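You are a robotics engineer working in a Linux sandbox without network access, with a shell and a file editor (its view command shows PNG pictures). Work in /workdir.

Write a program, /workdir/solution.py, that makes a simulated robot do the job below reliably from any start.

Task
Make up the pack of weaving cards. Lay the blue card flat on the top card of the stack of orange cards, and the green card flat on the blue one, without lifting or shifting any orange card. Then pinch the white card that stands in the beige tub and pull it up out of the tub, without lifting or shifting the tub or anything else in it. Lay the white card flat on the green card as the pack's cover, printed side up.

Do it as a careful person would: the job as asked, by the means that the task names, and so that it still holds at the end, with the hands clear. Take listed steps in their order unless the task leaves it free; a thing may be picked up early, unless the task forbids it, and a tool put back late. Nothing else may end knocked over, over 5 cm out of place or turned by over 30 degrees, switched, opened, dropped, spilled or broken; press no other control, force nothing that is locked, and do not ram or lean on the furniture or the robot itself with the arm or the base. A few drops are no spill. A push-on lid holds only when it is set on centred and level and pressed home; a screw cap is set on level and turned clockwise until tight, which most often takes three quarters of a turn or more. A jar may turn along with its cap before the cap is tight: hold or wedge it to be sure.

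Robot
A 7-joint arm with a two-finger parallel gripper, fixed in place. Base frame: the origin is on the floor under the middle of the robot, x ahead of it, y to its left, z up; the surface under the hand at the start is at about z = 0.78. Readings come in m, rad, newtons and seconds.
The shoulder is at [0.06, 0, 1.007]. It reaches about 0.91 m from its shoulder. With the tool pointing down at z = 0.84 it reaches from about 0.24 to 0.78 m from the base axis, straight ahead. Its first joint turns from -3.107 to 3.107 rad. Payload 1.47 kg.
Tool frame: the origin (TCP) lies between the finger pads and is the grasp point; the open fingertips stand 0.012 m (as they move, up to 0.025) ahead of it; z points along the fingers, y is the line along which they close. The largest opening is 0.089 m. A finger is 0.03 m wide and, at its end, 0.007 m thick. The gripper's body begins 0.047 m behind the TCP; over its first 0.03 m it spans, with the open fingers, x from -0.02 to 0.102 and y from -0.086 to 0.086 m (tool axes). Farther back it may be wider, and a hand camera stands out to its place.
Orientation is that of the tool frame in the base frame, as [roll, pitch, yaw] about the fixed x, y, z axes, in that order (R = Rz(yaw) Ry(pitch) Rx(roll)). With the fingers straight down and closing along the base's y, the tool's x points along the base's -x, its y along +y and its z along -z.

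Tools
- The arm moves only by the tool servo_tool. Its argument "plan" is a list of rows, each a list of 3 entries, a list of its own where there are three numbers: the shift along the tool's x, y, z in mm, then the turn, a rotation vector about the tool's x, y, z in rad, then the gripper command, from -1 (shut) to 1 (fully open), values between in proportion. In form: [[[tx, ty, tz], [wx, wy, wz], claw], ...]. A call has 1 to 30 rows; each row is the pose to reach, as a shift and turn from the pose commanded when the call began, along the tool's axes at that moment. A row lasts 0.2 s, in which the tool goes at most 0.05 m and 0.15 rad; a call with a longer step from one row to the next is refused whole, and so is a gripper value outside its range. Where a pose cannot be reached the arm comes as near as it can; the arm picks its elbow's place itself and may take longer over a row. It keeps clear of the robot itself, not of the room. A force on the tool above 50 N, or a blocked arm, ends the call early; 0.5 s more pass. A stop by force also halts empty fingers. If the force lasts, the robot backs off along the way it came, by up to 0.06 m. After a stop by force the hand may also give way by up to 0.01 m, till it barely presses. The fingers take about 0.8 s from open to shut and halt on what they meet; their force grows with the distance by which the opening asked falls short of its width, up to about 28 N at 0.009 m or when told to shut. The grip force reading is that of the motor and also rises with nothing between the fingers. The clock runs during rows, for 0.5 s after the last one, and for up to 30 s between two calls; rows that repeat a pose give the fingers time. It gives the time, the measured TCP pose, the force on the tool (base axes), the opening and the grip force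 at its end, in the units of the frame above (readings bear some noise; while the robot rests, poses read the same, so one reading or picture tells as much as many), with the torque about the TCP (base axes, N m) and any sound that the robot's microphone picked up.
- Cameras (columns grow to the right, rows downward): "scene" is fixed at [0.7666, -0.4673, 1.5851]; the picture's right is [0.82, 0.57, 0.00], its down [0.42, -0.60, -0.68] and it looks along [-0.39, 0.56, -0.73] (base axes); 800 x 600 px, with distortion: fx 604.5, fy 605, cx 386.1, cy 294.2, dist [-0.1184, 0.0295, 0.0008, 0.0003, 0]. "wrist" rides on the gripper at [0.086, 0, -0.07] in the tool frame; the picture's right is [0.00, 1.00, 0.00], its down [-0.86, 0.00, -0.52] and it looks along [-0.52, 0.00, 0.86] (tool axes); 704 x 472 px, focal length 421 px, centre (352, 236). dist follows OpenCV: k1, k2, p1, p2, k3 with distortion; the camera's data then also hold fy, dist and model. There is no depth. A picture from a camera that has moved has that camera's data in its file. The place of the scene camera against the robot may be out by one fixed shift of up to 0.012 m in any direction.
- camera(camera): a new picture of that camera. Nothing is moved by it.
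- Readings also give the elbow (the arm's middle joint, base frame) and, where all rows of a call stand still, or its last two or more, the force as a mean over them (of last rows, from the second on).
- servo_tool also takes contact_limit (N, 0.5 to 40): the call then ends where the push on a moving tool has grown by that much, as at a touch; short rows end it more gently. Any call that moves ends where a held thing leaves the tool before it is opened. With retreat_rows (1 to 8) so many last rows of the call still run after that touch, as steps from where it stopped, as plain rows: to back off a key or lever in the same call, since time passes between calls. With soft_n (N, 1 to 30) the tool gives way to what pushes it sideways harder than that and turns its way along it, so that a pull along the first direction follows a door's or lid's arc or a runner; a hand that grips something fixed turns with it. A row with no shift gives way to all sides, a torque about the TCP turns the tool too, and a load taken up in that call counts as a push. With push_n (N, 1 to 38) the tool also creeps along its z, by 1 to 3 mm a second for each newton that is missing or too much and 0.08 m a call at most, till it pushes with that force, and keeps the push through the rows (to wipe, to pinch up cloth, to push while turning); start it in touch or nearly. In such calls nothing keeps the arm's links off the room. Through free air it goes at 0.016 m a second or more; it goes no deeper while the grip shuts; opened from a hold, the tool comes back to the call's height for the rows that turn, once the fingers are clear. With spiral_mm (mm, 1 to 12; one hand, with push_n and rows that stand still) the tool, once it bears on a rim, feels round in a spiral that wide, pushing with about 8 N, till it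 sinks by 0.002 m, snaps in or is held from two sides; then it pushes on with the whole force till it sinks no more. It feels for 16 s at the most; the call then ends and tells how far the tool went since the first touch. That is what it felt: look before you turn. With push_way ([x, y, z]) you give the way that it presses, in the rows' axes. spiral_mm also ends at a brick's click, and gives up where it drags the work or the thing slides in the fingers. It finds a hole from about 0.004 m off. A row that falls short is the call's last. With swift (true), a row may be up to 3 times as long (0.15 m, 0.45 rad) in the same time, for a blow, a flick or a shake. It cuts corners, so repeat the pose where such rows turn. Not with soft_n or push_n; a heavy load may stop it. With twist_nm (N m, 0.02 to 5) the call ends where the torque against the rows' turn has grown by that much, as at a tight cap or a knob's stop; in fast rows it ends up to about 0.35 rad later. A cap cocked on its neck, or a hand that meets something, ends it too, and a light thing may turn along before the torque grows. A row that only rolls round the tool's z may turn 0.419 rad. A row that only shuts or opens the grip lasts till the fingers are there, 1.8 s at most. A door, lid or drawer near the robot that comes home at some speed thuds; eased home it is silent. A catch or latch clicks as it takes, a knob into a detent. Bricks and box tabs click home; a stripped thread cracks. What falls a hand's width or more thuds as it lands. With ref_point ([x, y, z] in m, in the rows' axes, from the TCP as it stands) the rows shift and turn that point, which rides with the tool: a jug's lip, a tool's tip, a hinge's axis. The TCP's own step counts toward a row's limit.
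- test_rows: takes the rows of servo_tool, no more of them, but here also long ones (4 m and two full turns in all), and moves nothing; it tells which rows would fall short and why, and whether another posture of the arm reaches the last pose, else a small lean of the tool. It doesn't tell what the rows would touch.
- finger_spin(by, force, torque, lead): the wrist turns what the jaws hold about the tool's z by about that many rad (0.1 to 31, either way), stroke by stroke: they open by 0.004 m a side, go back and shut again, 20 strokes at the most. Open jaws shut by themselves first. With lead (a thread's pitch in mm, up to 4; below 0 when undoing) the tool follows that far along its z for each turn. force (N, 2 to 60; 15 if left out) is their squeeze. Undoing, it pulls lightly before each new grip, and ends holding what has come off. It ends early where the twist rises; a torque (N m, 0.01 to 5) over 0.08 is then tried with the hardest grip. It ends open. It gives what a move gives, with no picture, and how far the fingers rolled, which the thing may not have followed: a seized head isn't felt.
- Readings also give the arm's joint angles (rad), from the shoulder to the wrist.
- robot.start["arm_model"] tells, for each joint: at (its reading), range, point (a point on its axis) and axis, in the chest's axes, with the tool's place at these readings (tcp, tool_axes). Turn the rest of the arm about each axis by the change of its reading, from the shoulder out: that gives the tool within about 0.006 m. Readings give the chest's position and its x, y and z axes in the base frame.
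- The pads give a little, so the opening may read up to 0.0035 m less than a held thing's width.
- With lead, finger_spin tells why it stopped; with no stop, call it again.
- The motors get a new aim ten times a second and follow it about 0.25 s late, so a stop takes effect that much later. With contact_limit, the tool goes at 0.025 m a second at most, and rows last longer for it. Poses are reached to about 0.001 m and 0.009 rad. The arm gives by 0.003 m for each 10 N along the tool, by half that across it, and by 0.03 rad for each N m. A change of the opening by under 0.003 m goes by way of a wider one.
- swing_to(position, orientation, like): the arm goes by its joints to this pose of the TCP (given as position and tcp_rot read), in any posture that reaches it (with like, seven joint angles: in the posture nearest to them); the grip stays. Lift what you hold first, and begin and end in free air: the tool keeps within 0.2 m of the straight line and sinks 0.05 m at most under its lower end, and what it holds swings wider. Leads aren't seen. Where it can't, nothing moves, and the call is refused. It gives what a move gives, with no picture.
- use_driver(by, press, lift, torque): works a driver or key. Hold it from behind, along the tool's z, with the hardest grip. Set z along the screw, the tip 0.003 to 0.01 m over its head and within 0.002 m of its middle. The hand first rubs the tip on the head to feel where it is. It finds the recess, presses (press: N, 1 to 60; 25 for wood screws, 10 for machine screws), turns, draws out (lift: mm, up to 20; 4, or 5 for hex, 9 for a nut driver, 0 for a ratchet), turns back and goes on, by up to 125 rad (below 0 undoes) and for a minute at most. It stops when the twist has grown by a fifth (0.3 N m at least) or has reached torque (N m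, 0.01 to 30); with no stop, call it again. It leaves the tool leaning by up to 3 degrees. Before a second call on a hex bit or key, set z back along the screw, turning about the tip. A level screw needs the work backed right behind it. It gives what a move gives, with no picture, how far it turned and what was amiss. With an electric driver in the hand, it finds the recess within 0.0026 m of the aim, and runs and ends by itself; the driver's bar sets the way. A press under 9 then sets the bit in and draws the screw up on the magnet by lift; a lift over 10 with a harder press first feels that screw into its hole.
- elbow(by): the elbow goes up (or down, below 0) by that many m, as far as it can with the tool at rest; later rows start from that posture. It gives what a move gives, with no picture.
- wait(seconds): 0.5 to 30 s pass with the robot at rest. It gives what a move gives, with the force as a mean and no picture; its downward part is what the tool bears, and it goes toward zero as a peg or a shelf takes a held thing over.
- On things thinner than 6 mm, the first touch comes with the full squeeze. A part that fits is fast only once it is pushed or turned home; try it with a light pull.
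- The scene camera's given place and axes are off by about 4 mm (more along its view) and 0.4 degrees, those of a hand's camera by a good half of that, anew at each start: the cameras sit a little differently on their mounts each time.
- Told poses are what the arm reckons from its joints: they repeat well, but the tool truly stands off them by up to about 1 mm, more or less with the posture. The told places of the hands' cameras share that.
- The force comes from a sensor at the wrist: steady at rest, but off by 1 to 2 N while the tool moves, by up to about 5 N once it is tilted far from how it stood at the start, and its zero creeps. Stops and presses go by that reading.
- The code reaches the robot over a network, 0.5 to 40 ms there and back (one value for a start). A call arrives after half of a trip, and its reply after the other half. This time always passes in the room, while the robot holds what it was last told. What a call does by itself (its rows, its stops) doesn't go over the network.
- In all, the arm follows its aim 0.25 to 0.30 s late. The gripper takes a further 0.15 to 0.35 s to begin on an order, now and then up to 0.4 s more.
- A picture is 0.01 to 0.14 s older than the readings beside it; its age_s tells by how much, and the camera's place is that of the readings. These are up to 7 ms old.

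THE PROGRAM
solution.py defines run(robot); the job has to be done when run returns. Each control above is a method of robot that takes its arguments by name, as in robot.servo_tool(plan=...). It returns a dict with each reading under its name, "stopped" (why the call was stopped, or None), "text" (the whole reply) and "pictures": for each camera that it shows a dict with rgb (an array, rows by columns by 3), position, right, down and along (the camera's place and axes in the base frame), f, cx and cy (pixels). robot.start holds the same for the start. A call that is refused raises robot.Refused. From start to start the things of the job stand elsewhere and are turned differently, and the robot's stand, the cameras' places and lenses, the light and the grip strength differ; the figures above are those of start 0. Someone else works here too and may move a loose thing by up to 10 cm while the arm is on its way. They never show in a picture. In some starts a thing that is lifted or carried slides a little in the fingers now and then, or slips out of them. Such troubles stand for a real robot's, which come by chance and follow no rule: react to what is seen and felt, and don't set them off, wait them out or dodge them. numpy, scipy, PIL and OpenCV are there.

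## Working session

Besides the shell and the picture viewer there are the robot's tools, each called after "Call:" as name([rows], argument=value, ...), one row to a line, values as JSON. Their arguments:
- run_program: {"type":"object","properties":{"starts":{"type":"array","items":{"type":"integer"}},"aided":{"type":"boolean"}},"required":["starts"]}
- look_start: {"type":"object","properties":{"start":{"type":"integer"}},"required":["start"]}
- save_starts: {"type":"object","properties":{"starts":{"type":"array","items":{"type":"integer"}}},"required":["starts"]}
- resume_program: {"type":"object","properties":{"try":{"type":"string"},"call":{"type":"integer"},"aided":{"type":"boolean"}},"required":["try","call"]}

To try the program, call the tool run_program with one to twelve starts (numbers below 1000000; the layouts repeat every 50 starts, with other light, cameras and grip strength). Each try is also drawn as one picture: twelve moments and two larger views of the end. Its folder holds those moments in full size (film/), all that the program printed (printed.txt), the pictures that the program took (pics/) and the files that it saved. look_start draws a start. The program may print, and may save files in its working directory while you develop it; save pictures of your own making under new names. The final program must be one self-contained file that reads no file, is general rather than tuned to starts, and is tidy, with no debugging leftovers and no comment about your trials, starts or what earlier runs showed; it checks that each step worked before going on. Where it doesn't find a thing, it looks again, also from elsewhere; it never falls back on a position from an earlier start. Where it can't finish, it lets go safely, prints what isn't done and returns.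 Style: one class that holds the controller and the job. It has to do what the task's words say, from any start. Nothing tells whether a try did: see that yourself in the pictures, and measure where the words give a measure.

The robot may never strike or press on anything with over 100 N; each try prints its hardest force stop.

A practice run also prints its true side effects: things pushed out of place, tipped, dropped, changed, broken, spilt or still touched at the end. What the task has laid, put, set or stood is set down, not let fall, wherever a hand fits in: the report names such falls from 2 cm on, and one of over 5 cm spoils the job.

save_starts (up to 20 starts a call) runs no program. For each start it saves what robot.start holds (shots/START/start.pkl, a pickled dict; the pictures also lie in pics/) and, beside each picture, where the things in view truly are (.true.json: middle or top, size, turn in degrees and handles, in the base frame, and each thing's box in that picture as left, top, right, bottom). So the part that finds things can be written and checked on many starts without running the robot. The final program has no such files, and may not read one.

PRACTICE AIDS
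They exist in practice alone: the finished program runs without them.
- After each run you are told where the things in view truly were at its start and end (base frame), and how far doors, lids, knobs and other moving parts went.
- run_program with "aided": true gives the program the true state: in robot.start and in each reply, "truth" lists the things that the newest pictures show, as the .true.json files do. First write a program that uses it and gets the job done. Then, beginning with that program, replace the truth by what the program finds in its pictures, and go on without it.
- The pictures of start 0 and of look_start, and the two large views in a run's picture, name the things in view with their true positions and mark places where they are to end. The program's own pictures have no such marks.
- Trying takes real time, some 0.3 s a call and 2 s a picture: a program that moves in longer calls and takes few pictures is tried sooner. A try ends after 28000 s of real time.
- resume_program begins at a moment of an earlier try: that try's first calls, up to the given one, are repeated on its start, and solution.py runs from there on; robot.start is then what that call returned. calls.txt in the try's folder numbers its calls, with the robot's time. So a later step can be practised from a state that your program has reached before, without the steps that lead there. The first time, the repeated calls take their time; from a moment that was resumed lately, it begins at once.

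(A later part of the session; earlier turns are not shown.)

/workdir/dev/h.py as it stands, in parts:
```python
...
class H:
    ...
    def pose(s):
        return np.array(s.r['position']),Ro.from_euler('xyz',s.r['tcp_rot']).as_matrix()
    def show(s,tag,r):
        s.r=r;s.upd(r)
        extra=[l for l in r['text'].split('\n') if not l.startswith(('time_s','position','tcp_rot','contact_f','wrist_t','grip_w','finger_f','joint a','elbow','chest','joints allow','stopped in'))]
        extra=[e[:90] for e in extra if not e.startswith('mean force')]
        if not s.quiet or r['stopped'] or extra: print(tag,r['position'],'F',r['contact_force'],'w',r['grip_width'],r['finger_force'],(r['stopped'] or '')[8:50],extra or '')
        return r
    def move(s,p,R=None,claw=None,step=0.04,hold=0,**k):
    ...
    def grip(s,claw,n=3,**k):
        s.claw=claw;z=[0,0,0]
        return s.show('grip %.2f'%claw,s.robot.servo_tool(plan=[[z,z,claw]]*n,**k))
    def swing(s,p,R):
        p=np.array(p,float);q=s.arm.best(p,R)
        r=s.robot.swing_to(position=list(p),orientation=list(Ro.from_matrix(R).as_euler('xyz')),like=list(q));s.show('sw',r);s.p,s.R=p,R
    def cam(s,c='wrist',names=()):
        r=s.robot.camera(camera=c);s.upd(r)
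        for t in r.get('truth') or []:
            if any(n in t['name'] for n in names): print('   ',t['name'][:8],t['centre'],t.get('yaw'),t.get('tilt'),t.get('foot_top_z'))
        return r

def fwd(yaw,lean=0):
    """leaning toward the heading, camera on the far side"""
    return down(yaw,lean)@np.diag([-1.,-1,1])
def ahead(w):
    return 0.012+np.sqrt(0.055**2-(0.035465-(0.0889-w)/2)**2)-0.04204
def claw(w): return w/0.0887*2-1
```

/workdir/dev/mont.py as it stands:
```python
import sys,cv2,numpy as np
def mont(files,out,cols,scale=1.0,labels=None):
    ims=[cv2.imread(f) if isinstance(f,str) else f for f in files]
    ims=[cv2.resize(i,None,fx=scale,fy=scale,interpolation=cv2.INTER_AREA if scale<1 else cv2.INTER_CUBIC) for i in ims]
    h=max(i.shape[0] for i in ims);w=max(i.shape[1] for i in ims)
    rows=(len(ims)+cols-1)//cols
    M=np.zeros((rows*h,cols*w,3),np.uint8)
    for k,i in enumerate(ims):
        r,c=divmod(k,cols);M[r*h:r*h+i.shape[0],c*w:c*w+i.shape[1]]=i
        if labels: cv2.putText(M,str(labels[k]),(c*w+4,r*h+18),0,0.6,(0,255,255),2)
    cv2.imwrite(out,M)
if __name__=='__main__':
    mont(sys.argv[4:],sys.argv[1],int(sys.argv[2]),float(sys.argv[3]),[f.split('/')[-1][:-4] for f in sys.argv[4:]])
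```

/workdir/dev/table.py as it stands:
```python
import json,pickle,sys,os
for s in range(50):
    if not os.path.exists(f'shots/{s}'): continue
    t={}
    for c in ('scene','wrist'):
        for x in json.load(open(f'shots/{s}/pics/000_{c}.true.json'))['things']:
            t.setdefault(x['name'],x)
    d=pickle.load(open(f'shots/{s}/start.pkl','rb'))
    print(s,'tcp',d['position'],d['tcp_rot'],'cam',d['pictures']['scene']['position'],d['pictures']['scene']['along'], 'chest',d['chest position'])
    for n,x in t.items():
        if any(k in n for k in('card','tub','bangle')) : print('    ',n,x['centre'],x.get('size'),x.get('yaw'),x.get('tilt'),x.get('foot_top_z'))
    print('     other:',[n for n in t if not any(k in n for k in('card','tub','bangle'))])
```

Call:
run_program(starts=[0], aided=true)

```text
start 0: the program ran to its end; ended at 101 s after 93 calls; force stops 0; side effects: stock card doesn't lie flat; picture: runs/007_start0/film.png
truly, at the start (base frame, m): blue card blank middle [0.542, 0.303, 0.781], turned 158.0 degrees; weaving card middle [0.749, 0.221, 0.789], turned -83.0 degrees; green card blank middle [0.546, 0.132, 0.78], turned 41.0 degrees; pasteboard stock card middle [0.397, -0.17, 0.845], turned 85.0 degrees; waste tub middle [0.399, -0.143, 0.828], turned -5.0 degrees; brass bead bangle middle [0.399, -0.143, 0.787], turned -5.0 degrees; blue bead jar lid middle [0.35, -0.51, 0.837], turned -90.0 degrees; bead dish middle [0.5, -0.47, 0.796], turned -90.0 degrees; bead box lid middle [0.671, 0.073, 0.805], turned to -0.0 degrees (shut 0.0, open 170.0)
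truly, at the end (base frame, m): blue card blank middle [0.542, 0.303, 0.781], turned 158.0 degrees; weaving card middle [0.749, 0.221, 0.789], turned -83.0 degrees; green card blank middle [0.522, 0.149, 0.78], turned 53.0 degrees; pasteboard stock card middle [0.397, -0.17, 0.845], turned 85.0 degrees; waste tub middle [0.399, -0.143, 0.828], turned -5.0 degrees; bead box lid middle [0.671, 0.073, 0.805], turned to -0.0 degrees (shut 0.0, open 170.0); threading chart middle [0.633, 0.27, 0.78], its own corners [[0.577, 0.36, 0.78], [0.571, 0.184, 0.78], [0.689, 0.18, 0.78], [0.695, 0.356, 0.78]], 100% lying open; red bead box middle [0.671, 0.07, 0.792], turned -91.0 degrees; weaving card middle [0.749, 0.221, 0.789], turned -83.0 degrees; weaving card middle [0.75, 0.221, 0.786], turned -83.0 degrees; weaving card middle [0.75, 0.22, 0.785], turned -84.0 degrees; weaving card middle [0.751, 0.22, 0.784], turned -83.0 degrees; weaving card middle [0.752, 0.22, 0.783], turned -80.0 degrees; weaving card middle [0.753, 0.219, 0.781], turned -77.0 degrees; weaving card middle [0.753, 0.219, 0.78], turned -73.0 degrees; clear seed bead bag middle [0.782, 0.132, 0.783], turned -90.0 degrees
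truly, parts that move: bead box lid turns from 0 (shut) to 170 (open) degrees: -0 at the start, -0 to -0 on the way, -0 at the end
 on the tool changed b 
closed 0.0005 hand [-0.0309  0.0003  0.0002] card [-0.007  0.001  0.   ] 0.0 F [0.1, 0.3, 0.4] 0.0014 0.2
mv [0.516, 0.1323, 0.8133] F [0.6, 0.1, 0.6] w 0.0014 0.0 in row 3: the held thing left the tool; th 
mv [0.5388, 0.1327, 0.8054] F [0.0, 0.5, 0.3] w 0.0014 0.1 in row 9: the force on the tool changed by 
closed 0.005 hand [-0.0272 -0.0003  0.    ] card [-0.023  0.     0.   ] 0.0 F [2.7, -0.3, 6.0] 0.0 7.0
mv [0.5091, 0.1328, 0.8141] F [0.5, 0.4, 0.5] w 0.0014 0.1 in row 3: the held thing left the tool; th 
mv [0.5162, 0.1295, 0.8093] F [-0.2, 0.1, 1.0] w 0.0007 0.3 in row 9: the force on the tool changed by 
lean hand [-0.0293  0.0005 -0.0002] card [-0.02   0.002  0.   ] 2.0 F [1.9, -0.1, 3.9] 0.0 7.8
mv [0.4852, 0.1292, 0.8131] F [0.1, 0.3, -0.3] w 0.0014 0.0 in row 3: the held thing left the tool; th 
mv [0.4932, 0.135, 0.8001] F [0.0, 0.6, 0.5] w 0.0636 0.3 in row 11: the force on the tool changed b 
cage y hand [ 0.0356  0.0342 -0.0001] card [0.026 0.026 0.   ] 0.0 F [-1.4, -0.6, 3.5] 0.0551 1.3
cage -y hand [-0.0215 -0.0205  0.0001] card [-0.01 -0.01  0.  ] 0.0 F [0.6, 1.7, 2.4] 0.0551 0.3
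cage turn hand [-0.0002  0.      0.0002] card [-0.001  0.001  0.   ] 10.0 F [0.1, 0.2, 3.0] 0.0551 0.1
cage x hand [ 0.0187 -0.0065 -0.0001] card [ 0.013 -0.005  0.   ] 0.0 F [-1.7, 0.3, 4.2] 0.0547 0.3
mv [0.5225, 0.1479, 0.8002] F [0.3, 0.8, 0.3] w 0.0626 0.1 in row 11: the force on the tool changed b 
0.0524 2.0 [-0.9, -0.2, 4.1]
lift 0.054 hand [-0.0012  0.0003  0.0075] card [-0.001  0.     0.   ] 0.0 F [0.1, 0.3, -0.4] 0.0537 0.1
mv [0.5227, 0.1493, 0.8005] F [0.0, 0.4, 0.3] w 0.0619 0.5 in row 11: the force on the tool changed b 
0.053 0.0 [-1.1, 0.1, 3.4]
lift 0.053 hand [-0.0006 -0.0001  0.0081] card [0. 0. 0.] 0.0 F [0.0, 0.0, -0.3] 0.053 0.1
mv [0.5227, 0.1487, 0.8006] F [-0.1, 0.2, 0.3] w 0.0619 0.0 in row 12: the force on the tool changed b 
0.052 0.1 [0.1, 0.0, 3.0]
lift 0.052 hand [-0.0003 -0.0002  0.0088] card [-0.001  0.     0.   ] 0.0 F [0.2, 0.0, -0.3] 0.052 0.2
mv [0.5221, 0.1494, 0.8008] F [-0.1, 0.1, 0.2] w 0.0619 0.1 in row 12: the force on the tool changed b 
0.0507 0.1 [0.3, 0.1, 2.5]
lift 0.051 hand [-0.0006 -0.0002  0.0085] card [-0.001  0.     0.   ] 0.0 F [0.2, 0.0, -0.2] 0.0507 0.0
mv [0.5221, 0.1484, 0.8006] F [0.1, 0.4, -0.1] w 0.0619 0.1 in row 10: the force on the tool changed b 
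0.05 0.1 [-0.1, 0.2, 2.5]
lift 0.05 hand [-0.0012  0.      0.0081] card [-0.001  0.     0.   ] 0.0 F [0.2, 0.1, -0.3] 0.05 0.0
```

```bash
cd /workdir; d=$(ls -d runs/* | tail -1); grep -v "^mv" $d/printed.txt
```

```text
closed 0.0005 hand [-0.0309  0.0003  0.0002] card [-0.007  0.001  0.   ] 0.0 F [0.1, 0.3, 0.4] 0.0014 0.2
closed 0.005 hand [-0.0272 -0.0003  0.    ] card [-0.023  0.     0.   ] 0.0 F [2.7, -0.3, 6.0] 0.0 7.0
lean hand [-0.0293  0.0005 -0.0002] card [-0.02   0.002  0.   ] 2.0 F [1.9, -0.1, 3.9] 0.0 7.8
cage y hand [ 0.0356  0.0342 -0.0001] card [0.026 0.026 0.   ] 0.0 F [-1.4, -0.6, 3.5] 0.0551 1.3
cage -y hand [-0.0215 -0.0205  0.0001] card [-0.01 -0.01  0.  ] 0.0 F [0.6, 1.7, 2.4] 0.0551 0.3
cage turn hand [-0.0002  0.      0.0002] card [-0.001  0.001  0.   ] 10.0 F [0.1, 0.2, 3.0] 0.0551 0.1
cage x hand [ 0.0187 -0.0065 -0.0001] card [ 0.013 -0.005  0.   ] 0.0 F [-1.7, 0.3, 4.2] 0.0547 0.3
0.0524 2.0 [-0.9, -0.2, 4.1]
lift 0.054 hand [-0.0012  0.0003  0.0075] card [-0.001  0.     0.   ] 0.0 F [0.1, 0.3, -0.4] 0.0537 0.1
0.053 0.0 [-1.1, 0.1, 3.4]
lift 0.053 hand [-0.0006 -0.0001  0.0081] card [0. 0. 0.] 0.0 F [0.0, 0.0, -0.3] 0.053 0.1
0.052 0.1 [0.1, 0.0, 3.0]
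lift 0.052 hand [-0.0003 -0.0002  0.0088] card [-0.001  0.     0.   ] 0.0 F [0.2, 0.0, -0.3] 0.052 0.2
0.0507 0.1 [0.3, 0.1, 2.5]
lift 0.051 hand [-0.0006 -0.0002  0.0085] card [-0.001  0.     0.   ] 0.0 F [0.2, 0.0, -0.2] 0.0507 0.0
0.05 0.1 [-0.1, 0.2, 2.5]
lift 0.05 hand [-0.0012  0.      0.0081] card [-0.001  0.     0.   ] 0.0 F [0.2, 0.1, -0.3] 0.05 0.0
```

```bash
cd /workdir; d=$(ls -d runs/* | tail -1); python3 - <<E
import glob,sys,cv2
sys.path.insert(0,'dev')
from mont import mont
f=sorted(glob.glob('$d/pics/*_wrist.png'))[11:19]
mont([cv2.imread(x)[180:440,170:540] for x in f],'dev/a.png',4,1.1,[x[-13:-10] for x in f])
E
cat > solution.py <<'E'
import sys
sys.path.insert(0,'/workdir/dev')
from h import *
def run(robot):
    h=H(robot); h.quiet=True
    def card():
        h.cam(); g=h.T['green card blank']; return np.array(g['centre']),np.radians(g['yaw'])
    c,y=np.array(h.T['green card blank']['centre']),np.radians(41)
    h.swing(c+[0,0,0.15],fwd(0))
    k=0
    for w in (0.004,0.03):
      for force in (3,8,18):
        for step in (0.003,0.01,0.03):
            sg=(-1)**(k+1);k+=1
            c,y=card()
            p=np.r_[c[:2],0.781+ahead(w)]
            h.move(p+[0,0,0.004],fwd(0),claw(w),hold=3)
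            h.grip(claw(w),8,push_n=force); h.p,h.R=h.pose()[0],h.R
            p0=h.pose()[0]; f0=h.r['contact_force']
            n=int(0.06/step)
            d=h.R.T@[sg*0.06,0,0]
            r=h.show('drag',robot.servo_tool(plan=[[list(d*1000*i/n),[0,0,0],h.claw] for i in range(1,n+1)],push_n=force))
            c2,y2=card(); print('RES',w,force,step,'hand',h.pose()[0]-p0,'card',c2-c,np.degrees(y2-y).round(),'F',f0,r['contact_force'])
            h.move(h.p+[0,0,0.0]) if 0 else None
            h.show('up',robot.servo_tool(plan=[[[0,0,-10],[0,0,0],h.claw],[[0,0,-25],[0,0,0],h.claw]])); h.p,h.R=h.pose()
E
```

```text
(no output)
```

View /workdir/dev/a.png

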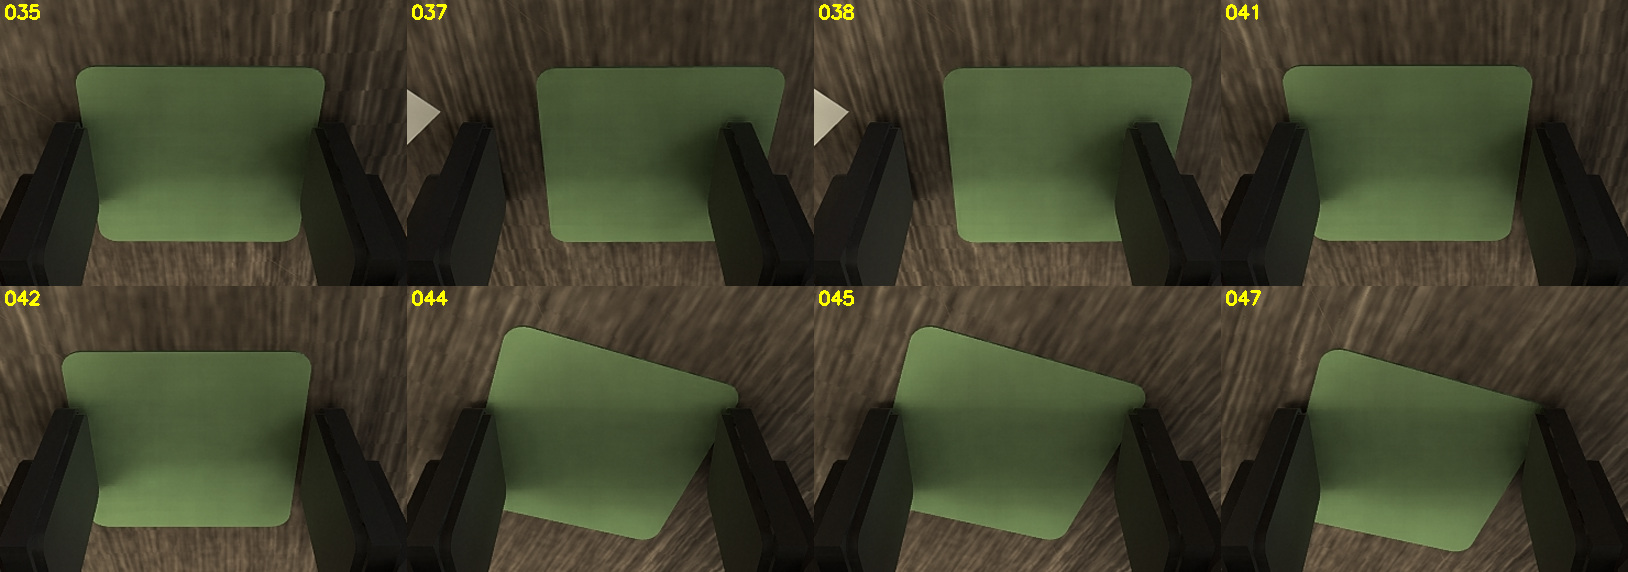

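Call:
run_program(starts=[0], aided=true)

```text
start 0: the program ran to its end; ended at 129 s after 109 calls; force stops 1, the hardest at 50 N; side effects: stock card doesn't lie flat; picture: runs/008_start0/film.png
truly, at the start (base frame, m): blue card blank middle [0.542, 0.303, 0.781], turned 158.0 degrees; weaving card middle [0.749, 0.221, 0.789], turned -83.0 degrees; green card blank middle [0.546, 0.132, 0.78], turned 41.0 degrees; pasteboard stock card middle [0.397, -0.17, 0.845], turned 85.0 degrees; waste tub middle [0.399, -0.143, 0.828], turned -5.0 degrees; brass bead bangle middle [0.399, -0.143, 0.787], turned -5.0 degrees; blue bead jar lid middle [0.35, -0.51, 0.837], turned -90.0 degrees; bead dish middle [0.5, -0.47, 0.796], turned -90.0 degrees; bead box lid middle [0.671, 0.073, 0.805], turned to -0.0 degrees (shut 0.0, open 170.0)
truly, at the end (base frame, m): blue card blank middle [0.542, 0.303, 0.781], turned 158.0 degrees; weaving card middle [0.749, 0.221, 0.789], turned -83.0 degrees; green card blank middle [0.498, 0.145, 0.78], turned 42.0 degrees; pasteboard stock card middle [0.397, -0.17, 0.845], turned 85.0 degrees; waste tub middle [0.399, -0.143, 0.828], turned -5.0 degrees; bead box lid middle [0.671, 0.073, 0.805], turned to -0.0 degrees (shut 0.0, open 170.0); red bead box middle [0.671, 0.07, 0.792], turned -91.0 degrees; threading chart middle [0.633, 0.27, 0.78], its own corners [[0.577, 0.36, 0.78], [0.571, 0.184, 0.78], [0.689, 0.18, 0.78], [0.695, 0.356, 0.78]], 100% lying open; weaving card middle [0.749, 0.221, 0.789], turned -83.0 degrees; weaving card middle [0.75, 0.221, 0.786], turned -83.0 degrees; weaving card middle [0.75, 0.22, 0.785], turned -84.0 degrees; weaving card middle [0.751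, 0.22, 0.784], turned -83.0 degrees; weaving card middle [0.752, 0.22, 0.783], turned -80.0 degrees; weaving card middle [0.753, 0.219, 0.781], turned -77.0 degrees; weaving card middle [0.753, 0.219, 0.78], turned -73.0 degrees; clear seed bead bag middle [0.782, 0.132, 0.783], turned -90.0 degrees
truly, parts that move: bead box lid turns from 0 (shut) to 170 (open) degrees: -0 at the start, -0 to -0 on the way, -0 at the end
g [0.4895, 0.138, 0.8054] F [-2.6, 0.6, 7.2] w 0.0303 0.3  ['stops so far: 1, the hardest at 50 N']
RES 0.03 8 0.01 hand [ 0.06   -0.0003  0.0001] card [0.047 0.    0.   ] -1.0 F [-1.8, -0.2, 8.0] [-2.6, 0.6, 7.2]
up [0.4886, 0.138, 0.8274] F [0.1, 0.2, -0.6] w 0.0303 0.1  ['stops so far: 1, the hardest at 50 N']
mv [0.476, 0.1379, 0.8104] F [0.3, 0.4, -0.4] w 0.0303 0.1  ['stops so far: 1, the hardest at 50 N']
grip -0.32 [0.477, 0.1381, 0.8054] F [-1.6, 0.0, 7.5] w 0.0303 0.2  ['stops so far: 1, the hardest at 50 N']
drag [0.4214, 0.1388, 0.8054] F [3.4, -0.4, 7.6] w 0.0303 0.5  ['stops so far: 1, the hardest at 50 N']
RES 0.03 8 0.03 hand [-0.0556  0.0007  0.    ] card [-0.035  0.002  0.   ] -1.0 F [-1.6, 0.0, 7.5] [3.4, -0.4, 7.6]
up [0.4159, 0.1381, 0.8253] F [0.2, -0.1, -0.6] w 0.0303 0.0  ['stops so far: 1, the hardest at 50 N']
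mv [0.4394, 0.1387, 0.8093] F [0.0, 0.2, -0.3] w 0.0303 0.1  ['stops so far: 1, the hardest at 50 N']
grip -0.32 [0.441, 0.1396, 0.8051] F [-4.9, -0.6, 17.8] w 0.0313 2.4  ['stops so far: 1, the hardest at 50 N']
drag [0.5001, 0.1408, 0.805] F [-7.1, 0.4, 17.5] w 0.0313 2.3  ['stops so far: 1, the hardest at 50 N']
RES 0.03 18 0.003 hand [ 0.0591  0.0012 -0.0001] card [0.06  0.002 0.   ] 0.0 F [-4.9, -0.6, 17.8] [-7.1, 0.4, 17.5]
up [0.499, 0.1384, 0.8207] F [0.1, 0.2, -0.2] w 0.0333 0.9  ['stops so far: 1, the hardest at 50 N']
mv [0.4993, 0.1413, 0.8098] F [0.4, 0.3, 0.0] w 0.0303 0.1  ['stops so far: 1, the hardest at 50 N']
grip -0.32 [0.5009, 0.1423, 0.8051] F [-5.8, -0.8, 17.3] w 0.0313 1.8  ['stops so far: 1, the hardest at 50 N']
drag [0.4493, 0.1427, 0.8049] F [8.3, -0.5, 18.1] w 0.0313 2.3  ['stops so far: 1, the hardest at 50 N']
RES 0.03 18 0.01 hand [-0.0516  0.0004 -0.0002] card [-0.041  0.003  0.   ] 1.0 F [-5.8, -0.8, 17.3] [8.3, -0.5, 18.1]
up [0.4385, 0.1411, 0.8069] F [0.6, 0.2, -0.2] w 0.0299 0.0 in row 2: the held thing left the tool; th ['stops so far: 1, the hardest at 50 N']
mv [0.4495, 0.1432, 0.8091] F [0.3, 0.3, -0.7] w 0.0296 0.0  ['stops so far: 1, the hardest at 50 N']
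grip -0.32 [0.4512, 0.144, 0.8051] F [-5.4, -0.8, 17.8] w 0.0309 2.1  ['stops so far: 1, the hardest at 50 N']
drag [0.5098, 0.1448, 0.8046] F [-7.1, 0.0, 17.1] w 0.0309 1.5  ['stops so far: 1, the hardest at 50 N']
RES 0.03 18 0.03 hand [ 0.0586  0.0008 -0.0005] card [0.048 0.002 0.   ] 0.0 F [-5.4, -0.8, 17.8] [-7.1, 0.0, 17.1]
up [0.5091, 0.1431, 0.8206] F [0.3, 0.5, -0.5] w 0.0296 0.3  ['stops so far: 1, the hardest at 50 N']
```

```bash
cd /workdir; d=$(ls -d runs/* | tail -1); grep "^RES" $d/printed.txt
```

```text
RES 0.004 3 0.003 hand [-0.0612 -0.0001  0.0001] card [-0.046  0.001  0.   ] 0.0 F [-0.4, 0.1, 2.8] [1.3, 0.1, 2.8]
RES 0.004 3 0.01 hand [ 0.0593  0.0002 -0.0001] card [0.029 0.001 0.   ] 0.0 F [0.0, 0.6, 3.2] [-1.2, 0.5, 3.0]
RES 0.004 3 0.03 hand [-0.0604 -0.0007 -0.0001] card [-0.023  0.     0.   ] 1.0 F [-0.1, 0.6, 3.3] [1.4, -0.1, 3.5]
RES 0.004 8 0.003 hand [ 0.0583  0.0006 -0.0001] card [0.055 0.001 0.   ] 0.0 F [-1.4, -0.8, 9.1] [-2.4, 0.5, 7.1]
RES 0.004 8 0.01 hand [-0.0572 -0.0002  0.    ] card [-0.048  0.001  0.   ] 0.0 F [-2.7, 0.3, 8.0] [2.9, 0.1, 7.5]
RES 0.004 8 0.03 hand [0.0592 0.0001 0.0001] card [0.041 0.001 0.   ] 0.0 F [-1.8, 0.4, 7.6] [-3.1, 1.7, 8.3]
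RES 0.004 18 0.003 hand [-0.0516  0.0004 -0.0002] card [-0.05   0.001  0.   ] 0.0 F [-3.8, -1.2, 17.2] [7.9, -0.5, 18.3]
RES 0.004 18 0.01 hand [0.006  0.0005 0.0004] card [0.007 0.001 0.   ] 0.0 F [-5.1, -0.6, 17.2] [-0.2, 0.2, 1.4]
RES 0.004 18 0.03 hand [-0.0533  0.0003 -0.0002] card [-0.044  0.002  0.   ] 0.0 F [-5.4, -1.3, 17.3] [6.3, -0.5, 15.1]
RES 0.03 3 0.003 hand [ 0.0597 -0.0004  0.    ] card [0.043 0.    0.   ] 1.0 F [-0.6, -0.1, 2.8] [-1.3, 0.9, 2.9]
RES 0.03 3 0.01 hand [-0.06   -0.0002 -0.0001] card [-0.033  0.001  0.   ] 0.0 F [-0.7, -0.3, 2.9] [1.7, -0.5, 3.4]
RES 0.03 3 0.03 hand [ 0.0593 -0.0005 -0.0004] card [0.02 0.   0.  ] -1.0 F [-1.0, -0.5, 3.5] [-1.5, -0.1, 2.7]
RES 0.03 8 0.003 hand [-0.0573  0.0011  0.    ] card [-0.052  0.001  0.   ] 0.0 F [-2.0, -0.2, 8.0] [3.1, -0.2, 7.6]
RES 0.03 8 0.01 hand [ 0.06   -0.0003  0.0001] card [0.047 0.    0.   ] -1.0 F [-1.8, -0.2, 8.0] [-2.6, 0.6, 7.2]
RES 0.03 8 0.03 hand [-0.0556  0.0007  0.    ] card [-0.035  0.002  0.   ] -1.0 F [-1.6, 0.0, 7.5] [3.4, -0.4, 7.6]
RES 0.03 18 0.003 hand [ 0.0591  0.0012 -0.0001] card [0.06  0.002 0.   ] 0.0 F [-4.9, -0.6, 17.8] [-7.1, 0.4, 17.5]
RES 0.03 18 0.01 hand [-0.0516  0.0004 -0.0002] card [-0.041  0.003  0.   ] 1.0 F [-5.8, -0.8, 17.3] [8.3, -0.5, 18.1]
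RES 0.03 18 0.03 hand [ 0.0586  0.0008 -0.0005] card [0.048 0.002 0.   ] 0.0 F [-5.4, -0.8, 17.8] [-7.1, 0.0, 17.1]
```

```bash
cd /workdir; sed -i "s/'joints allow','stopped in'/'joints allow','stopped in','stops so far'/" dev/h.py; cat >> dev/h.py <<'E'
import json,cv2
def load(f):
    p=json.load(open(f+'.json')); p={k:(np.array(v) if isinstance(v,list) else v) for k,v in p.items()}
    p['rgb']=cv2.imread(f+'.png')[:,:,::-1].copy(); return p
def onplane(p,u,v,z):
    d=p['along']+p['right']*(u-p['cx'])/p['f']+p['down']*(v-p['cy'])/p['f']
    return p['position']+d*(z-p['position'][2])/d[2]
E
python3 - <<'E'
import sys;sys.path.insert(0,'dev')
from h import *
for f,r in(('011',407),('013',251),('015',282)):
    p=load(f'runs/006_start0/pics/{f}_wrist')
    g=p['rgb'].astype(float)[:,330:375].mean(1).sum(1); d=np.abs(np.diff(g))[r-8:r+8]; v=r-8+np.argmax(d)+0.5
    print(v,onplane(p,352,v,0.78), onplane(p,352,v+.5,0.78))
E
cat > solution.py <<'E'
import sys
sys.path.insert(0,'/workdir/dev')
from h import *
EDGE=0.270
def run(robot):
    h=H(robot); h.quiet=True
    def card():
        h.cam(); g=h.T['green card blank']; return np.array(g['centre']),np.radians(g['yaw'])
    c,y=np.array(h.T['green card blank']['centre']),np.radians(41)
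    h.swing(c+[0,0,0.15],fwd(y))
    w=0.03
    for goal in ([0.42,0.23],[0.33,0.33],[EDGE+0.02,0.35],[EDGE+0.007,0.35]):
        c,y=card()
        p=np.r_[c[:2],0.781+ahead(w)]
        if goal[0]<0.28: p[0]+=0.008
        h.move(p+[0,0,0.004],fwd(y),claw(w),hold=3)
        h.grip(claw(w),8,push_n=9)
        d=np.r_[goal-c[:2],0]; n=min(30,int(np.linalg.norm(d)/0.003)+1); d=h.R.T@d
        r=h.show('drag',robot.servo_tool(plan=[[list(d*1000*i/n),[0,0,y*i/n],h.claw] for i in range(1,n+1)],push_n=9))
        h.p,h.R=h.pose()
        h.move(h.p+[0,0,0.004],step=0.001);h.move(h.p+[0,0,0.02])
        print(card())
    h.quiet=False
    for lean,depth,sq in((0,0.005,0.002),(0,0.005,0.006),(25,0.007,0.002),(25,0.007,0.006),(25,0.007,0.012)):
        print('=====',lean,depth,sq)
        c,y=card();L=np.radians(lean);R=fwd(y,L);W=0.061
        if lean: p=np.array([c[0]-0.029+0.012,c[1],0.7805-depth])-R@[-0.015,0,ahead(W)]
        else: p=np.array([EDGE-0.002,c[1],0.7805-depth])-R@[0.015,0,ahead(W)]
        if lean: p[0]=min(p[0],EDGE-0.002-depth/np.tan(L)-(R@[-0.015,0,ahead(W)])[0])
        h.quiet=True
        h.move(p+[0,0,0.02],R,claw(0.072),hold=2)
        h.move(p,step=0.003,contact_limit=3)
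        h.quiet=False
        h.grip(claw(W-sq),4)
        h.cam(names=['green'])
        h.move(p+[0,0,0.05],step=0.005)
        h.cam(names=['green'])
        h.move(p+[0.1,0,0.05],step=0.03);h.move(p+[0,0,0.05],step=0.03)
        h.cam(names=['green'])
        h.quiet=True
        h.move(p+[0,0,0.001],step=0.005)
        h.grip(claw(0.072));h.move(p+[0,0,0.03])
        h.cam(names=['green'])
E
```

```text
406.5 [0.2687 0.3504 0.78  ] [0.2684 0.3504 0.78  ]
250.5 [0.2699 0.3499 0.78  ] [0.2696 0.3499 0.78  ]
283.5 [0.2694 0.3499 0.78  ] [0.2692 0.3499 0.78  ]
```

Call:
run_program(starts=[0], aided=true)

```text
start 0: the program ran to its end; ended at 127 s after 99 calls; force stops 0; side effects: stock card doesn't lie flat; picture: runs/009_start0/film.png
truly, at the start (base frame, m): blue card blank middle [0.542, 0.303, 0.781], turned 158.0 degrees; weaving card middle [0.749, 0.221, 0.789], turned -83.0 degrees; green card blank middle [0.546, 0.132, 0.78], turned 41.0 degrees; pasteboard stock card middle [0.397, -0.17, 0.845], turned 85.0 degrees; waste tub middle [0.399, -0.143, 0.828], turned -5.0 degrees; brass bead bangle middle [0.399, -0.143, 0.787], turned -5.0 degrees; blue bead jar lid middle [0.35, -0.51, 0.837], turned -90.0 degrees; bead dish middle [0.5, -0.47, 0.796], turned -90.0 degrees; bead box lid middle [0.671, 0.073, 0.805], turned to -0.0 degrees (shut 0.0, open 170.0)
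truly, at the end (base frame, m): blue card blank middle [0.542, 0.303, 0.781], turned 158.0 degrees; weaving card middle [0.749, 0.221, 0.789], turned -83.0 degrees; green card blank middle [0.281, 0.347, 0.78], turned 0.0 degrees; pasteboard stock card middle [0.397, -0.17, 0.845], turned 85.0 degrees; waste tub middle [0.399, -0.143, 0.828], turned -5.0 degrees; threading chart middle [0.633, 0.27, 0.78], its own corners [[0.577, 0.36, 0.78], [0.571, 0.184, 0.78], [0.689, 0.18, 0.78], [0.695, 0.356, 0.78]], 100% lying open; lace bobbin bag middle [0.679, 0.417, 0.789], turned -90.0 degrees
truly, parts that move: bead box lid turns from 0 (shut) to 170 (open) degrees: -0 at the start, -0 to -0 on the way, -0 at the end
at64(0.0))
===== 0 0.005 0.002
grip 0.33 [0.2491, 0.3487, 0.7916] F [0.5, 0.3, 0.0] w 0.0609 2.0  
    green ca [0.279, 0.349, 0.78] 0.0 0 [0.78, 0.781]
mv [0.2493, 0.3493, 0.8412] F [0.2, -0.1, -0.6] w 0.0609 2.6  
    green ca [0.28, 0.35, 0.83] 0.0 0 [0.83, 0.831]
mv [0.3501, 0.3494, 0.8407] F [0.4, 0.4, -0.2] w 0.0609 2.0  
mv [0.2498, 0.3487, 0.8414] F [0.2, 0.9, -0.2] w 0.0609 2.7  
    green ca [0.279, 0.349, 0.83] 0.0 0 [0.83, 0.831]
    green ca [0.279, 0.349, 0.78] 0.0 0 [0.78, 0.781]
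===== 0 0.005 0.006
grip 0.24 [0.249, 0.3479, 0.7914] F [0.2, 0.1, -0.2] w 0.0609 13.9  
    green ca [0.28, 0.348, 0.781] 1.0 3 [0.779, 0.783]
mv [0.2494, 0.348, 0.8415] F [0.0, 0.0, -0.4] w 0.0609 13.9  
    green ca [0.28, 0.348, 0.831] 1.0 3 [0.829, 0.833]
mv [0.3495, 0.348, 0.8402] F [0.0, -0.2, -0.4] w 0.0609 12.9  
mv [0.2486, 0.3479, 0.8416] F [0.2, 0.0, -0.2] w 0.0609 13.2  
    green ca [0.279, 0.348, 0.831] 1.0 3 [0.829, 0.833]
    green ca [0.279, 0.348, 0.78] 1.0 0 [0.78, 0.781]
===== 25 0.007 0.002
grip 0.33 [0.2535, 0.348, 0.7954] F [-1.8, -0.9, 3.7] w 0.0609 4.7  
    green ca [0.28, 0.348, 0.78] 0.0 0 [0.78, 0.781]
mv [0.2543, 0.347, 0.8437] F [-0.2, -0.3, -0.3] w 0.0609 4.0  
    green ca [0.28, 0.347, 0.829] 1.0 0 [0.828, 0.829]
mv [0.3551, 0.3467, 0.8425] F [0.2, -0.6, -0.1] w 0.0609 4.6  
mv [0.2541, 0.3471, 0.8438] F [0.1, 0.0, -0.5] w 0.0609 4.5  
    green ca [0.28, 0.347, 0.829] 1.0 0 [0.828, 0.83]
    green ca [0.28, 0.348, 0.78] 0.0 0 [0.78, 0.781]
===== 25 0.007 0.006
grip 0.24 [0.2532, 0.3472, 0.7954] F [-1.7, -0.7, 4.7] w 0.0609 13.6  
    green ca [0.28, 0.348, 0.781] 0.0 1 [0.78, 0.781]
mv [0.2542, 0.3468, 0.8432] F [0.0, -0.4, -0.4] w 0.0609 13.7  
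    green ca [0.281, 0.347, 0.829] 0.0 0 [0.828, 0.829]
mv [0.3548, 0.3468, 0.8428] F [-0.1, -0.3, -0.3] w 0.0609 13.9  
mv [0.2541, 0.3464, 0.8429] F [0.2, -0.5, -0.2] w 0.0609 13.7  
    green ca [0.281, 0.347, 0.828] 0.0 0 [0.828, 0.829]
    green ca [0.281, 0.348, 0.78] 0.0 0 [0.78, 0.781]
===== 25 0.007 0.012
grip 0.10 [0.2535, 0.3473, 0.7958] F [-2.5, -0.4, 4.7] w 0.0609 28.0  
    green ca [0.281, 0.348, 0.781] 0.0 0 [0.78, 0.781]
mv [0.2547, 0.3472, 0.8434] F [-0.4, -0.2, -0.3] w 0.0609 28.1  
    green ca [0.282, 0.348, 0.828] 1.0 0 [0.828, 0.829]
mv [0.3546, 0.3467, 0.8425] F [0.0, -0.3, -0.4] w 0.0609 28.4  
mv [0.2541, 0.3464, 0.8439] F [0.1, 0.1, -0.2] w 0.0609 27.5  
    green ca [0.281, 0.347, 0.829] 0.0 0 [0.828, 0.829]
    green ca [0.281, 0.347, 0.78] 0.0 0 [0.78, 0.781]
```

```bash
cd /workdir; d=$(ls -d runs/* | tail -1); head -c 2600 $d/printed.txt;  python3 - <<E
import glob,sys,cv2
sys.path.insert(0,'dev')
from mont import mont
f=sorted(glob.glob('$d/pics/*_wrist.png'))[9:]
f=[x for i,x in enumerate(f) if i%5 in(1,3)]
mont([cv2.imread(x)[60:440,140:570] for x in f],'dev/a.png',4,0.9,[x[-13:-10] for x in f])
E
```

```text
(array([0.436, 0.21 , 0.78 ]), np.float64(0.17453292519943295))
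(array([0.344, 0.308, 0.78 ]), np.float64(0.03490658503988659))
(array([0.295, 0.346, 0.78 ]), np.float64(0.0))
(array([0.279, 0.35 , 0.78 ]), np.float64(0.0))
===== 0 0.005 0.002
grip 0.33 [0.2491, 0.3487, 0.7916] F [0.5, 0.3, 0.0] w 0.0609 2.0  
    green ca [0.279, 0.349, 0.78] 0.0 0 [0.78, 0.781]
mv [0.2493, 0.3493, 0.8412] F [0.2, -0.1, -0.6] w 0.0609 2.6  
    green ca [0.28, 0.35, 0.83] 0.0 0 [0.83, 0.831]
mv [0.3501, 0.3494, 0.8407] F [0.4, 0.4, -0.2] w 0.0609 2.0  
mv [0.2498, 0.3487, 0.8414] F [0.2, 0.9, -0.2] w 0.0609 2.7  
    green ca [0.279, 0.349, 0.83] 0.0 0 [0.83, 0.831]
    green ca [0.279, 0.349, 0.78] 0.0 0 [0.78, 0.781]
===== 0 0.005 0.006
grip 0.24 [0.249, 0.3479, 0.7914] F [0.2, 0.1, -0.2] w 0.0609 13.9  
    green ca [0.28, 0.348, 0.781] 1.0 3 [0.779, 0.783]
mv [0.2494, 0.348, 0.8415] F [0.0, 0.0, -0.4] w 0.0609 13.9  
    green ca [0.28, 0.348, 0.831] 1.0 3 [0.829, 0.833]
mv [0.3495, 0.348, 0.8402] F [0.0, -0.2, -0.4] w 0.0609 12.9  
mv [0.2486, 0.3479, 0.8416] F [0.2, 0.0, -0.2] w 0.0609 13.2  
    green ca [0.279, 0.348, 0.831] 1.0 3 [0.829, 0.833]
    green ca [0.279, 0.348, 0.78] 1.0 0 [0.78, 0.781]
===== 25 0.007 0.002
grip 0.33 [0.2535, 0.348, 0.7954] F [-1.8, -0.9, 3.7] w 0.0609 4.7  
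    green ca [0.28, 0.348, 0.78] 0.0 0 [0.78, 0.781]
mv [0.2543, 0.347, 0.8437] F [-0.2, -0.3, -0.3] w 0.0609 4.0  
    green ca [0.28, 0.347, 0.829] 1.0 0 [0.828, 0.829]
mv [0.3551, 0.3467, 0.8425] F [0.2, -0.6, -0.1] w 0.0609 4.6  
mv [0.2541, 0.3471, 0.8438] F [0.1, 0.0, -0.5] w 0.0609 4.5  
    green ca [0.28, 0.347, 0.829] 1.0 0 [0.828, 0.83]
    green ca [0.28, 0.348, 0.78] 0.0 0 [0.78, 0.781]
===== 25 0.007 0.006
grip 0.24 [0.2532, 0.3472, 0.7954] F [-1.7, -0.7, 4.7] w 0.0609 13.6  
    green ca [0.28, 0.348, 0.781] 0.0 1 [0.78, 0.781]
mv [0.2542, 0.3468, 0.8432] F [0.0, -0.4, -0.4] w 0.0609 13.7  
    green ca [0.281, 0.347, 0.829] 0.0 0 [0.828, 0.829]
mv [0.3548, 0.3468, 0.8428] F [-0.1, -0.3, -0.3] w 0.0609 13.9  
mv [0.2541, 0.3464, 0.8429] F [0.2, -0.5, -0.2] w 0.0609 13.7  
    green ca [0.281, 0.347, 0.828] 0.0 0 [0.828, 0.829]
    green ca [0.281, 0.348, 0.78] 0.0 0 [0.78, 0.781]
===== 25 0.007 0.012
grip 0.10 [0.2535, 0.3473, 0.7958] F [-2.5, -0.4, 4.7] w 0.0609 28.0  
    green ca [0.281, 0.348, 0.781] 0.0 0 [0.78, 0.781]
mv [0.2547, 0.3472, 0.8434] F [-0.4, -0.2, -0.3] w 0.0609 28.1  
    green ca [0.282, 0.348, 0.828] 1.0 0 [0.828, 0.829]
mv [0.3546, 0.3467, 0.8425] F [0.0, -0.3, -0.4] w 0.0609 28.4  
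mv [0.2541, 0.3464, 0.8439] F [0.1, 0.1, -0.2] w 0.0609 27.5
```

View /workdir/dev/a.png

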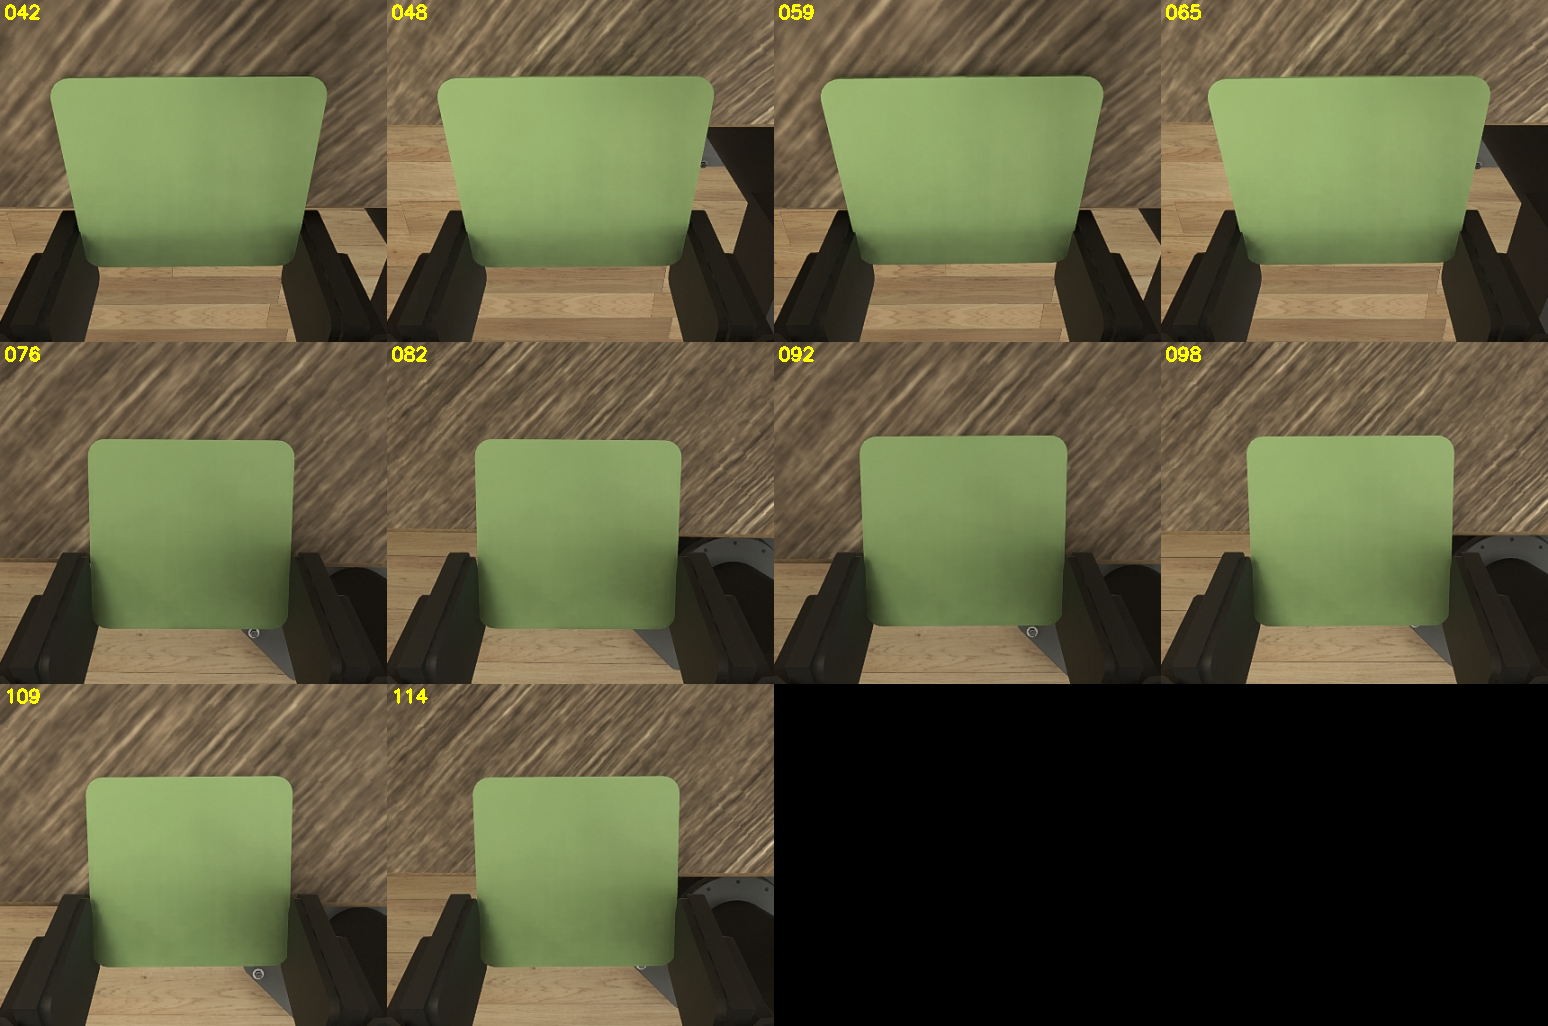

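```bash
cd /workdir; python3 dev/table.py | grep -E "^[0-9]|pasteboard" | awk '/^[0-9]/{s=$1;next} !/0.845\]/{print s,$0}'; python3 dev/table.py | grep pasteboard | awk '{print $11,$12,$13}' | sort | uniq -c; cat > solution.py <<'E'
import sys
sys.path.insert(0,'/workdir/dev')
from h import *
def run(robot):
    h=H(robot)
    g=h.T['pasteboard stock card']; c=np.array(g['centre']); y=np.radians(g['yaw']); t=np.radians(g['tilt'])
    s=np.array(h.T['weaving card']['centre'])
    th=np.radians(45)
    h.swing(s+[-0.1,0,0.15],fwd(np.radians(7),np.radians(30)));h.cam()
    C=(Ro.from_euler('z',y)*Ro.from_euler('y',t)).as_matrix()   # x: down the slope, z: printed side
    G=fwd(0,th)
    # tip centre in the card's frame
    tip=np.array([-0.0635+0.022,0,0.0])
    off=tip-G@[0,0,ahead(0.076)]
    p=c+C@off;R=C@G
    print(p,[ (p+R@[x,0,ahead(0.076)]) for x in(-0.016,0.016)])
    h.swing(p+[0,0,0.12],R);h.cam()
    h.move(p+[0,0,0.04]);h.cam()
    h.move(p,step=0.004,contact_limit=2);h.cam(names=['paste','tub','bangle'])
    h.grip(claw(0.072),4);h.cam(names=['paste','tub','bangle'])
    h.move(p+[0,0,0.11],step=0.008);h.cam(names=['paste','tub','bangle'])
    C2=Ro.from_euler('z',np.radians(7)).as_matrix()
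    p2=s+[0,0,0.001]+C2@off
    h.move([0.42,0.0,1.0],fwd(y,th),step=0.02);h.cam(names=['paste'])
    h.move([0.5,0.2,0.9],C2@G,step=0.02);h.cam(names=['paste'])
    h.move(p2+[0,0,0.03],step=0.02);h.cam(names=['paste']);h.cam('scene')
    h.move(p2+[0,0,0.001],step=0.003);h.cam(names=['paste']);h.cam('scene')
    h.grip(1,4);h.cam(names=['paste'])
    h.move(p2+[-0.03,0,0.05],step=0.01);h.cam(names=['paste'])
E
```

```text
38      pasteboard stock card [0.307, 0.054, 0.838] [0.127, 0.076, 0.001] 34.0 49 [0.79, 0.887]
      1 49 [0.79, 0.887]
     39 60 [0.79, 0.9]
```

Call:
run_program(starts=[0], aided=true)

```text
start 0: the program ran to its end; ended at 31 s after 26 calls; force stops 0; side effects: none; picture: runs/010_start0/film.png
truly, at the start (base frame, m): blue card blank middle [0.542, 0.303, 0.781], turned 158.0 degrees; weaving card middle [0.749, 0.221, 0.789], turned -83.0 degrees; green card blank middle [0.546, 0.132, 0.78], turned 41.0 degrees; pasteboard stock card middle [0.397, -0.17, 0.845], turned 85.0 degrees; waste tub middle [0.399, -0.143, 0.828], turned -5.0 degrees; brass bead bangle middle [0.399, -0.143, 0.787], turned -5.0 degrees; blue bead jar lid middle [0.35, -0.51, 0.837], turned -90.0 degrees; bead dish middle [0.5, -0.47, 0.796], turned -90.0 degrees; bead box lid middle [0.671, 0.073, 0.805], turned to -0.0 degrees (shut 0.0, open 170.0)
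truly, at the end (base frame, m): blue card blank middle [0.542, 0.303, 0.781], turned 158.0 degrees; green card blank middle [0.546, 0.132, 0.78], turned 41.0 degrees; pasteboard stock card middle [0.75, 0.222, 0.79], turned 7.0 degrees; waste tub middle [0.399, -0.143, 0.828], turned -5.0 degrees; threading chart middle [0.633, 0.27, 0.78], its own corners [[0.577, 0.36, 0.78], [0.571, 0.184, 0.78], [0.689, 0.18, 0.78], [0.695, 0.356, 0.78]], 100% lying open; weaving card middle [0.753, 0.219, 0.781], turned -77.0 degrees; bead box lid middle [0.671, 0.073, 0.805], turned to -0.0 degrees (shut 0.0, open 170.0); clear seed bead bag middle [0.782, 0.132, 0.783], turned -90.0 degrees; red bead box middle [0.671, 0.07, 0.792], turned -91.0 degrees; old shell piece bag middle [0.786, 0.323, 0.786], turned -90.0 degrees; drop spindle middle [0.77, 0.429, 0.796], turned -13.0 degrees; green bead bag middle [0.855, 0.229, 0.786], turned -90.0 degrees; gold bugle bead bag middle [0.78, 0.066, 0.783], turned -90.0 degrees; amber bead bag middle [0.858, 0.176, 0.786], turned -90.0 degrees; lace bobbin bag middle [0.679, 0.417, 0.789], turned -90.0 degrees; shell disc bag middle [0.871, 0.094, 0.784], turned -90.0 degrees
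truly, parts that move: bead box lid turns from 0 (shut) to 170 (open) degrees: -0 at the start, -0 to -0 on the way, -0 at the end; bead scale tare button slides from 0 (shut) to 2 (open) mm: -0 at the start, -0 to -0 on the way, -0 at the end
sw [0.649, 0.2211, 0.9389] F [-0.3, -0.3, 0.4] w 0.0887 0.2  
[ 0.3956 -0.1864  0.8971] [array([ 0.3938, -0.2061,  0.8851]), array([ 0.3965, -0.1753,  0.8768])]
sw [0.3955, -0.1865, 1.0175] F [-0.2, 0.1, -0.6] w 0.0887 0.0  
mv [0.3959, -0.1859, 0.9367] F [0.2, 0.0, -0.4] w 0.0887 0.0  
mv [0.3955, -0.1862, 0.8973] F [0.2, 0.2, -0.3] w 0.0887 0.1  
    pasteboa [0.397, -0.17, 0.845] 85.0 60 [0.79, 0.9]
    waste tu [0.399, -0.143, 0.828] -5.0 0 [0.78, 0.875]
    brass be [0.399, -0.143, 0.787] -5.0 0 [0.784, 0.79]
grip 0.62 [0.3955, -0.1861, 0.8973] F [0.0, 0.4, 0.0] w 0.0762 9.7  
    pasteboa [0.397, -0.168, 0.845] 85.0 59 [0.79, 0.9]
    waste tu [0.399, -0.143, 0.828] -5.0 0 [0.78, 0.875]
    brass be [0.399, -0.143, 0.787] -5.0 0 [0.784, 0.79]
mv [0.3953, -0.1866, 1.0072] F [0.2, 0.4, -0.5] w 0.0762 9.5  
    pasteboa [0.397, -0.169, 0.955] 85.0 59 [0.9, 1.01]
    waste tu [0.399, -0.143, 0.828] -5.0 0 [0.78, 0.875]
    brass be [0.399, -0.143, 0.787] -5.0 0 [0.784, 0.79]
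mv [0.4206, -0.0003, 1.0009] F [0.3, 0.3, 1.4] w 0.0762 9.9  
    pasteboa [0.425, 0.053, 0.99] 85.0 1 [0.988, 0.992]
mv [0.4996, 0.1995, 0.9] F [-0.4, -0.3, 0.2] w 0.0762 9.7  
    pasteboa [0.554, 0.206, 0.89] 7.0 2 [0.888, 0.893]
mv [0.6966, 0.2148, 0.8316] F [-0.6, -0.2, 0.3] w 0.0762 9.4  
    pasteboa [0.751, 0.222, 0.823] 7.0 2 [0.82, 0.825]
mv [0.6956, 0.2151, 0.803] F [0.0, -0.3, 0.4] w 0.0762 9.8  
    pasteboa [0.75, 0.222, 0.794] 7.0 2 [0.791, 0.796]
grip 1.00 [0.6956, 0.2149, 0.8029] F [-0.1, -0.2, 0.2] w 0.0887 0.1  
    pasteboa [0.75, 0.222, 0.79] 7.0 0 [0.79, 0.791]
mv [0.6663, 0.2137, 0.8518] F [-0.3, -0.4, 0.1] w 0.0887 0.1  
    pasteboa [0.75, 0.222, 0.79] 7.0 0 [0.79, 0.791]
```

```bash
cd /workdir; d=$(ls -d runs/* | tail -1); python3 - <<E
import glob,sys,cv2
sys.path.insert(0,'dev')
from mont import mont
f=sorted(glob.glob('$d/pics/*.png'))[2:]
f=[f[i] for i in (0,1,2,4,5,7,8,11,13)]
mont([cv2.imread(x)[:472,-704:] for x in f],'dev/a.png',3,0.85,[x[-13:-10] for x in f])
E
```

```text
(no output)
```

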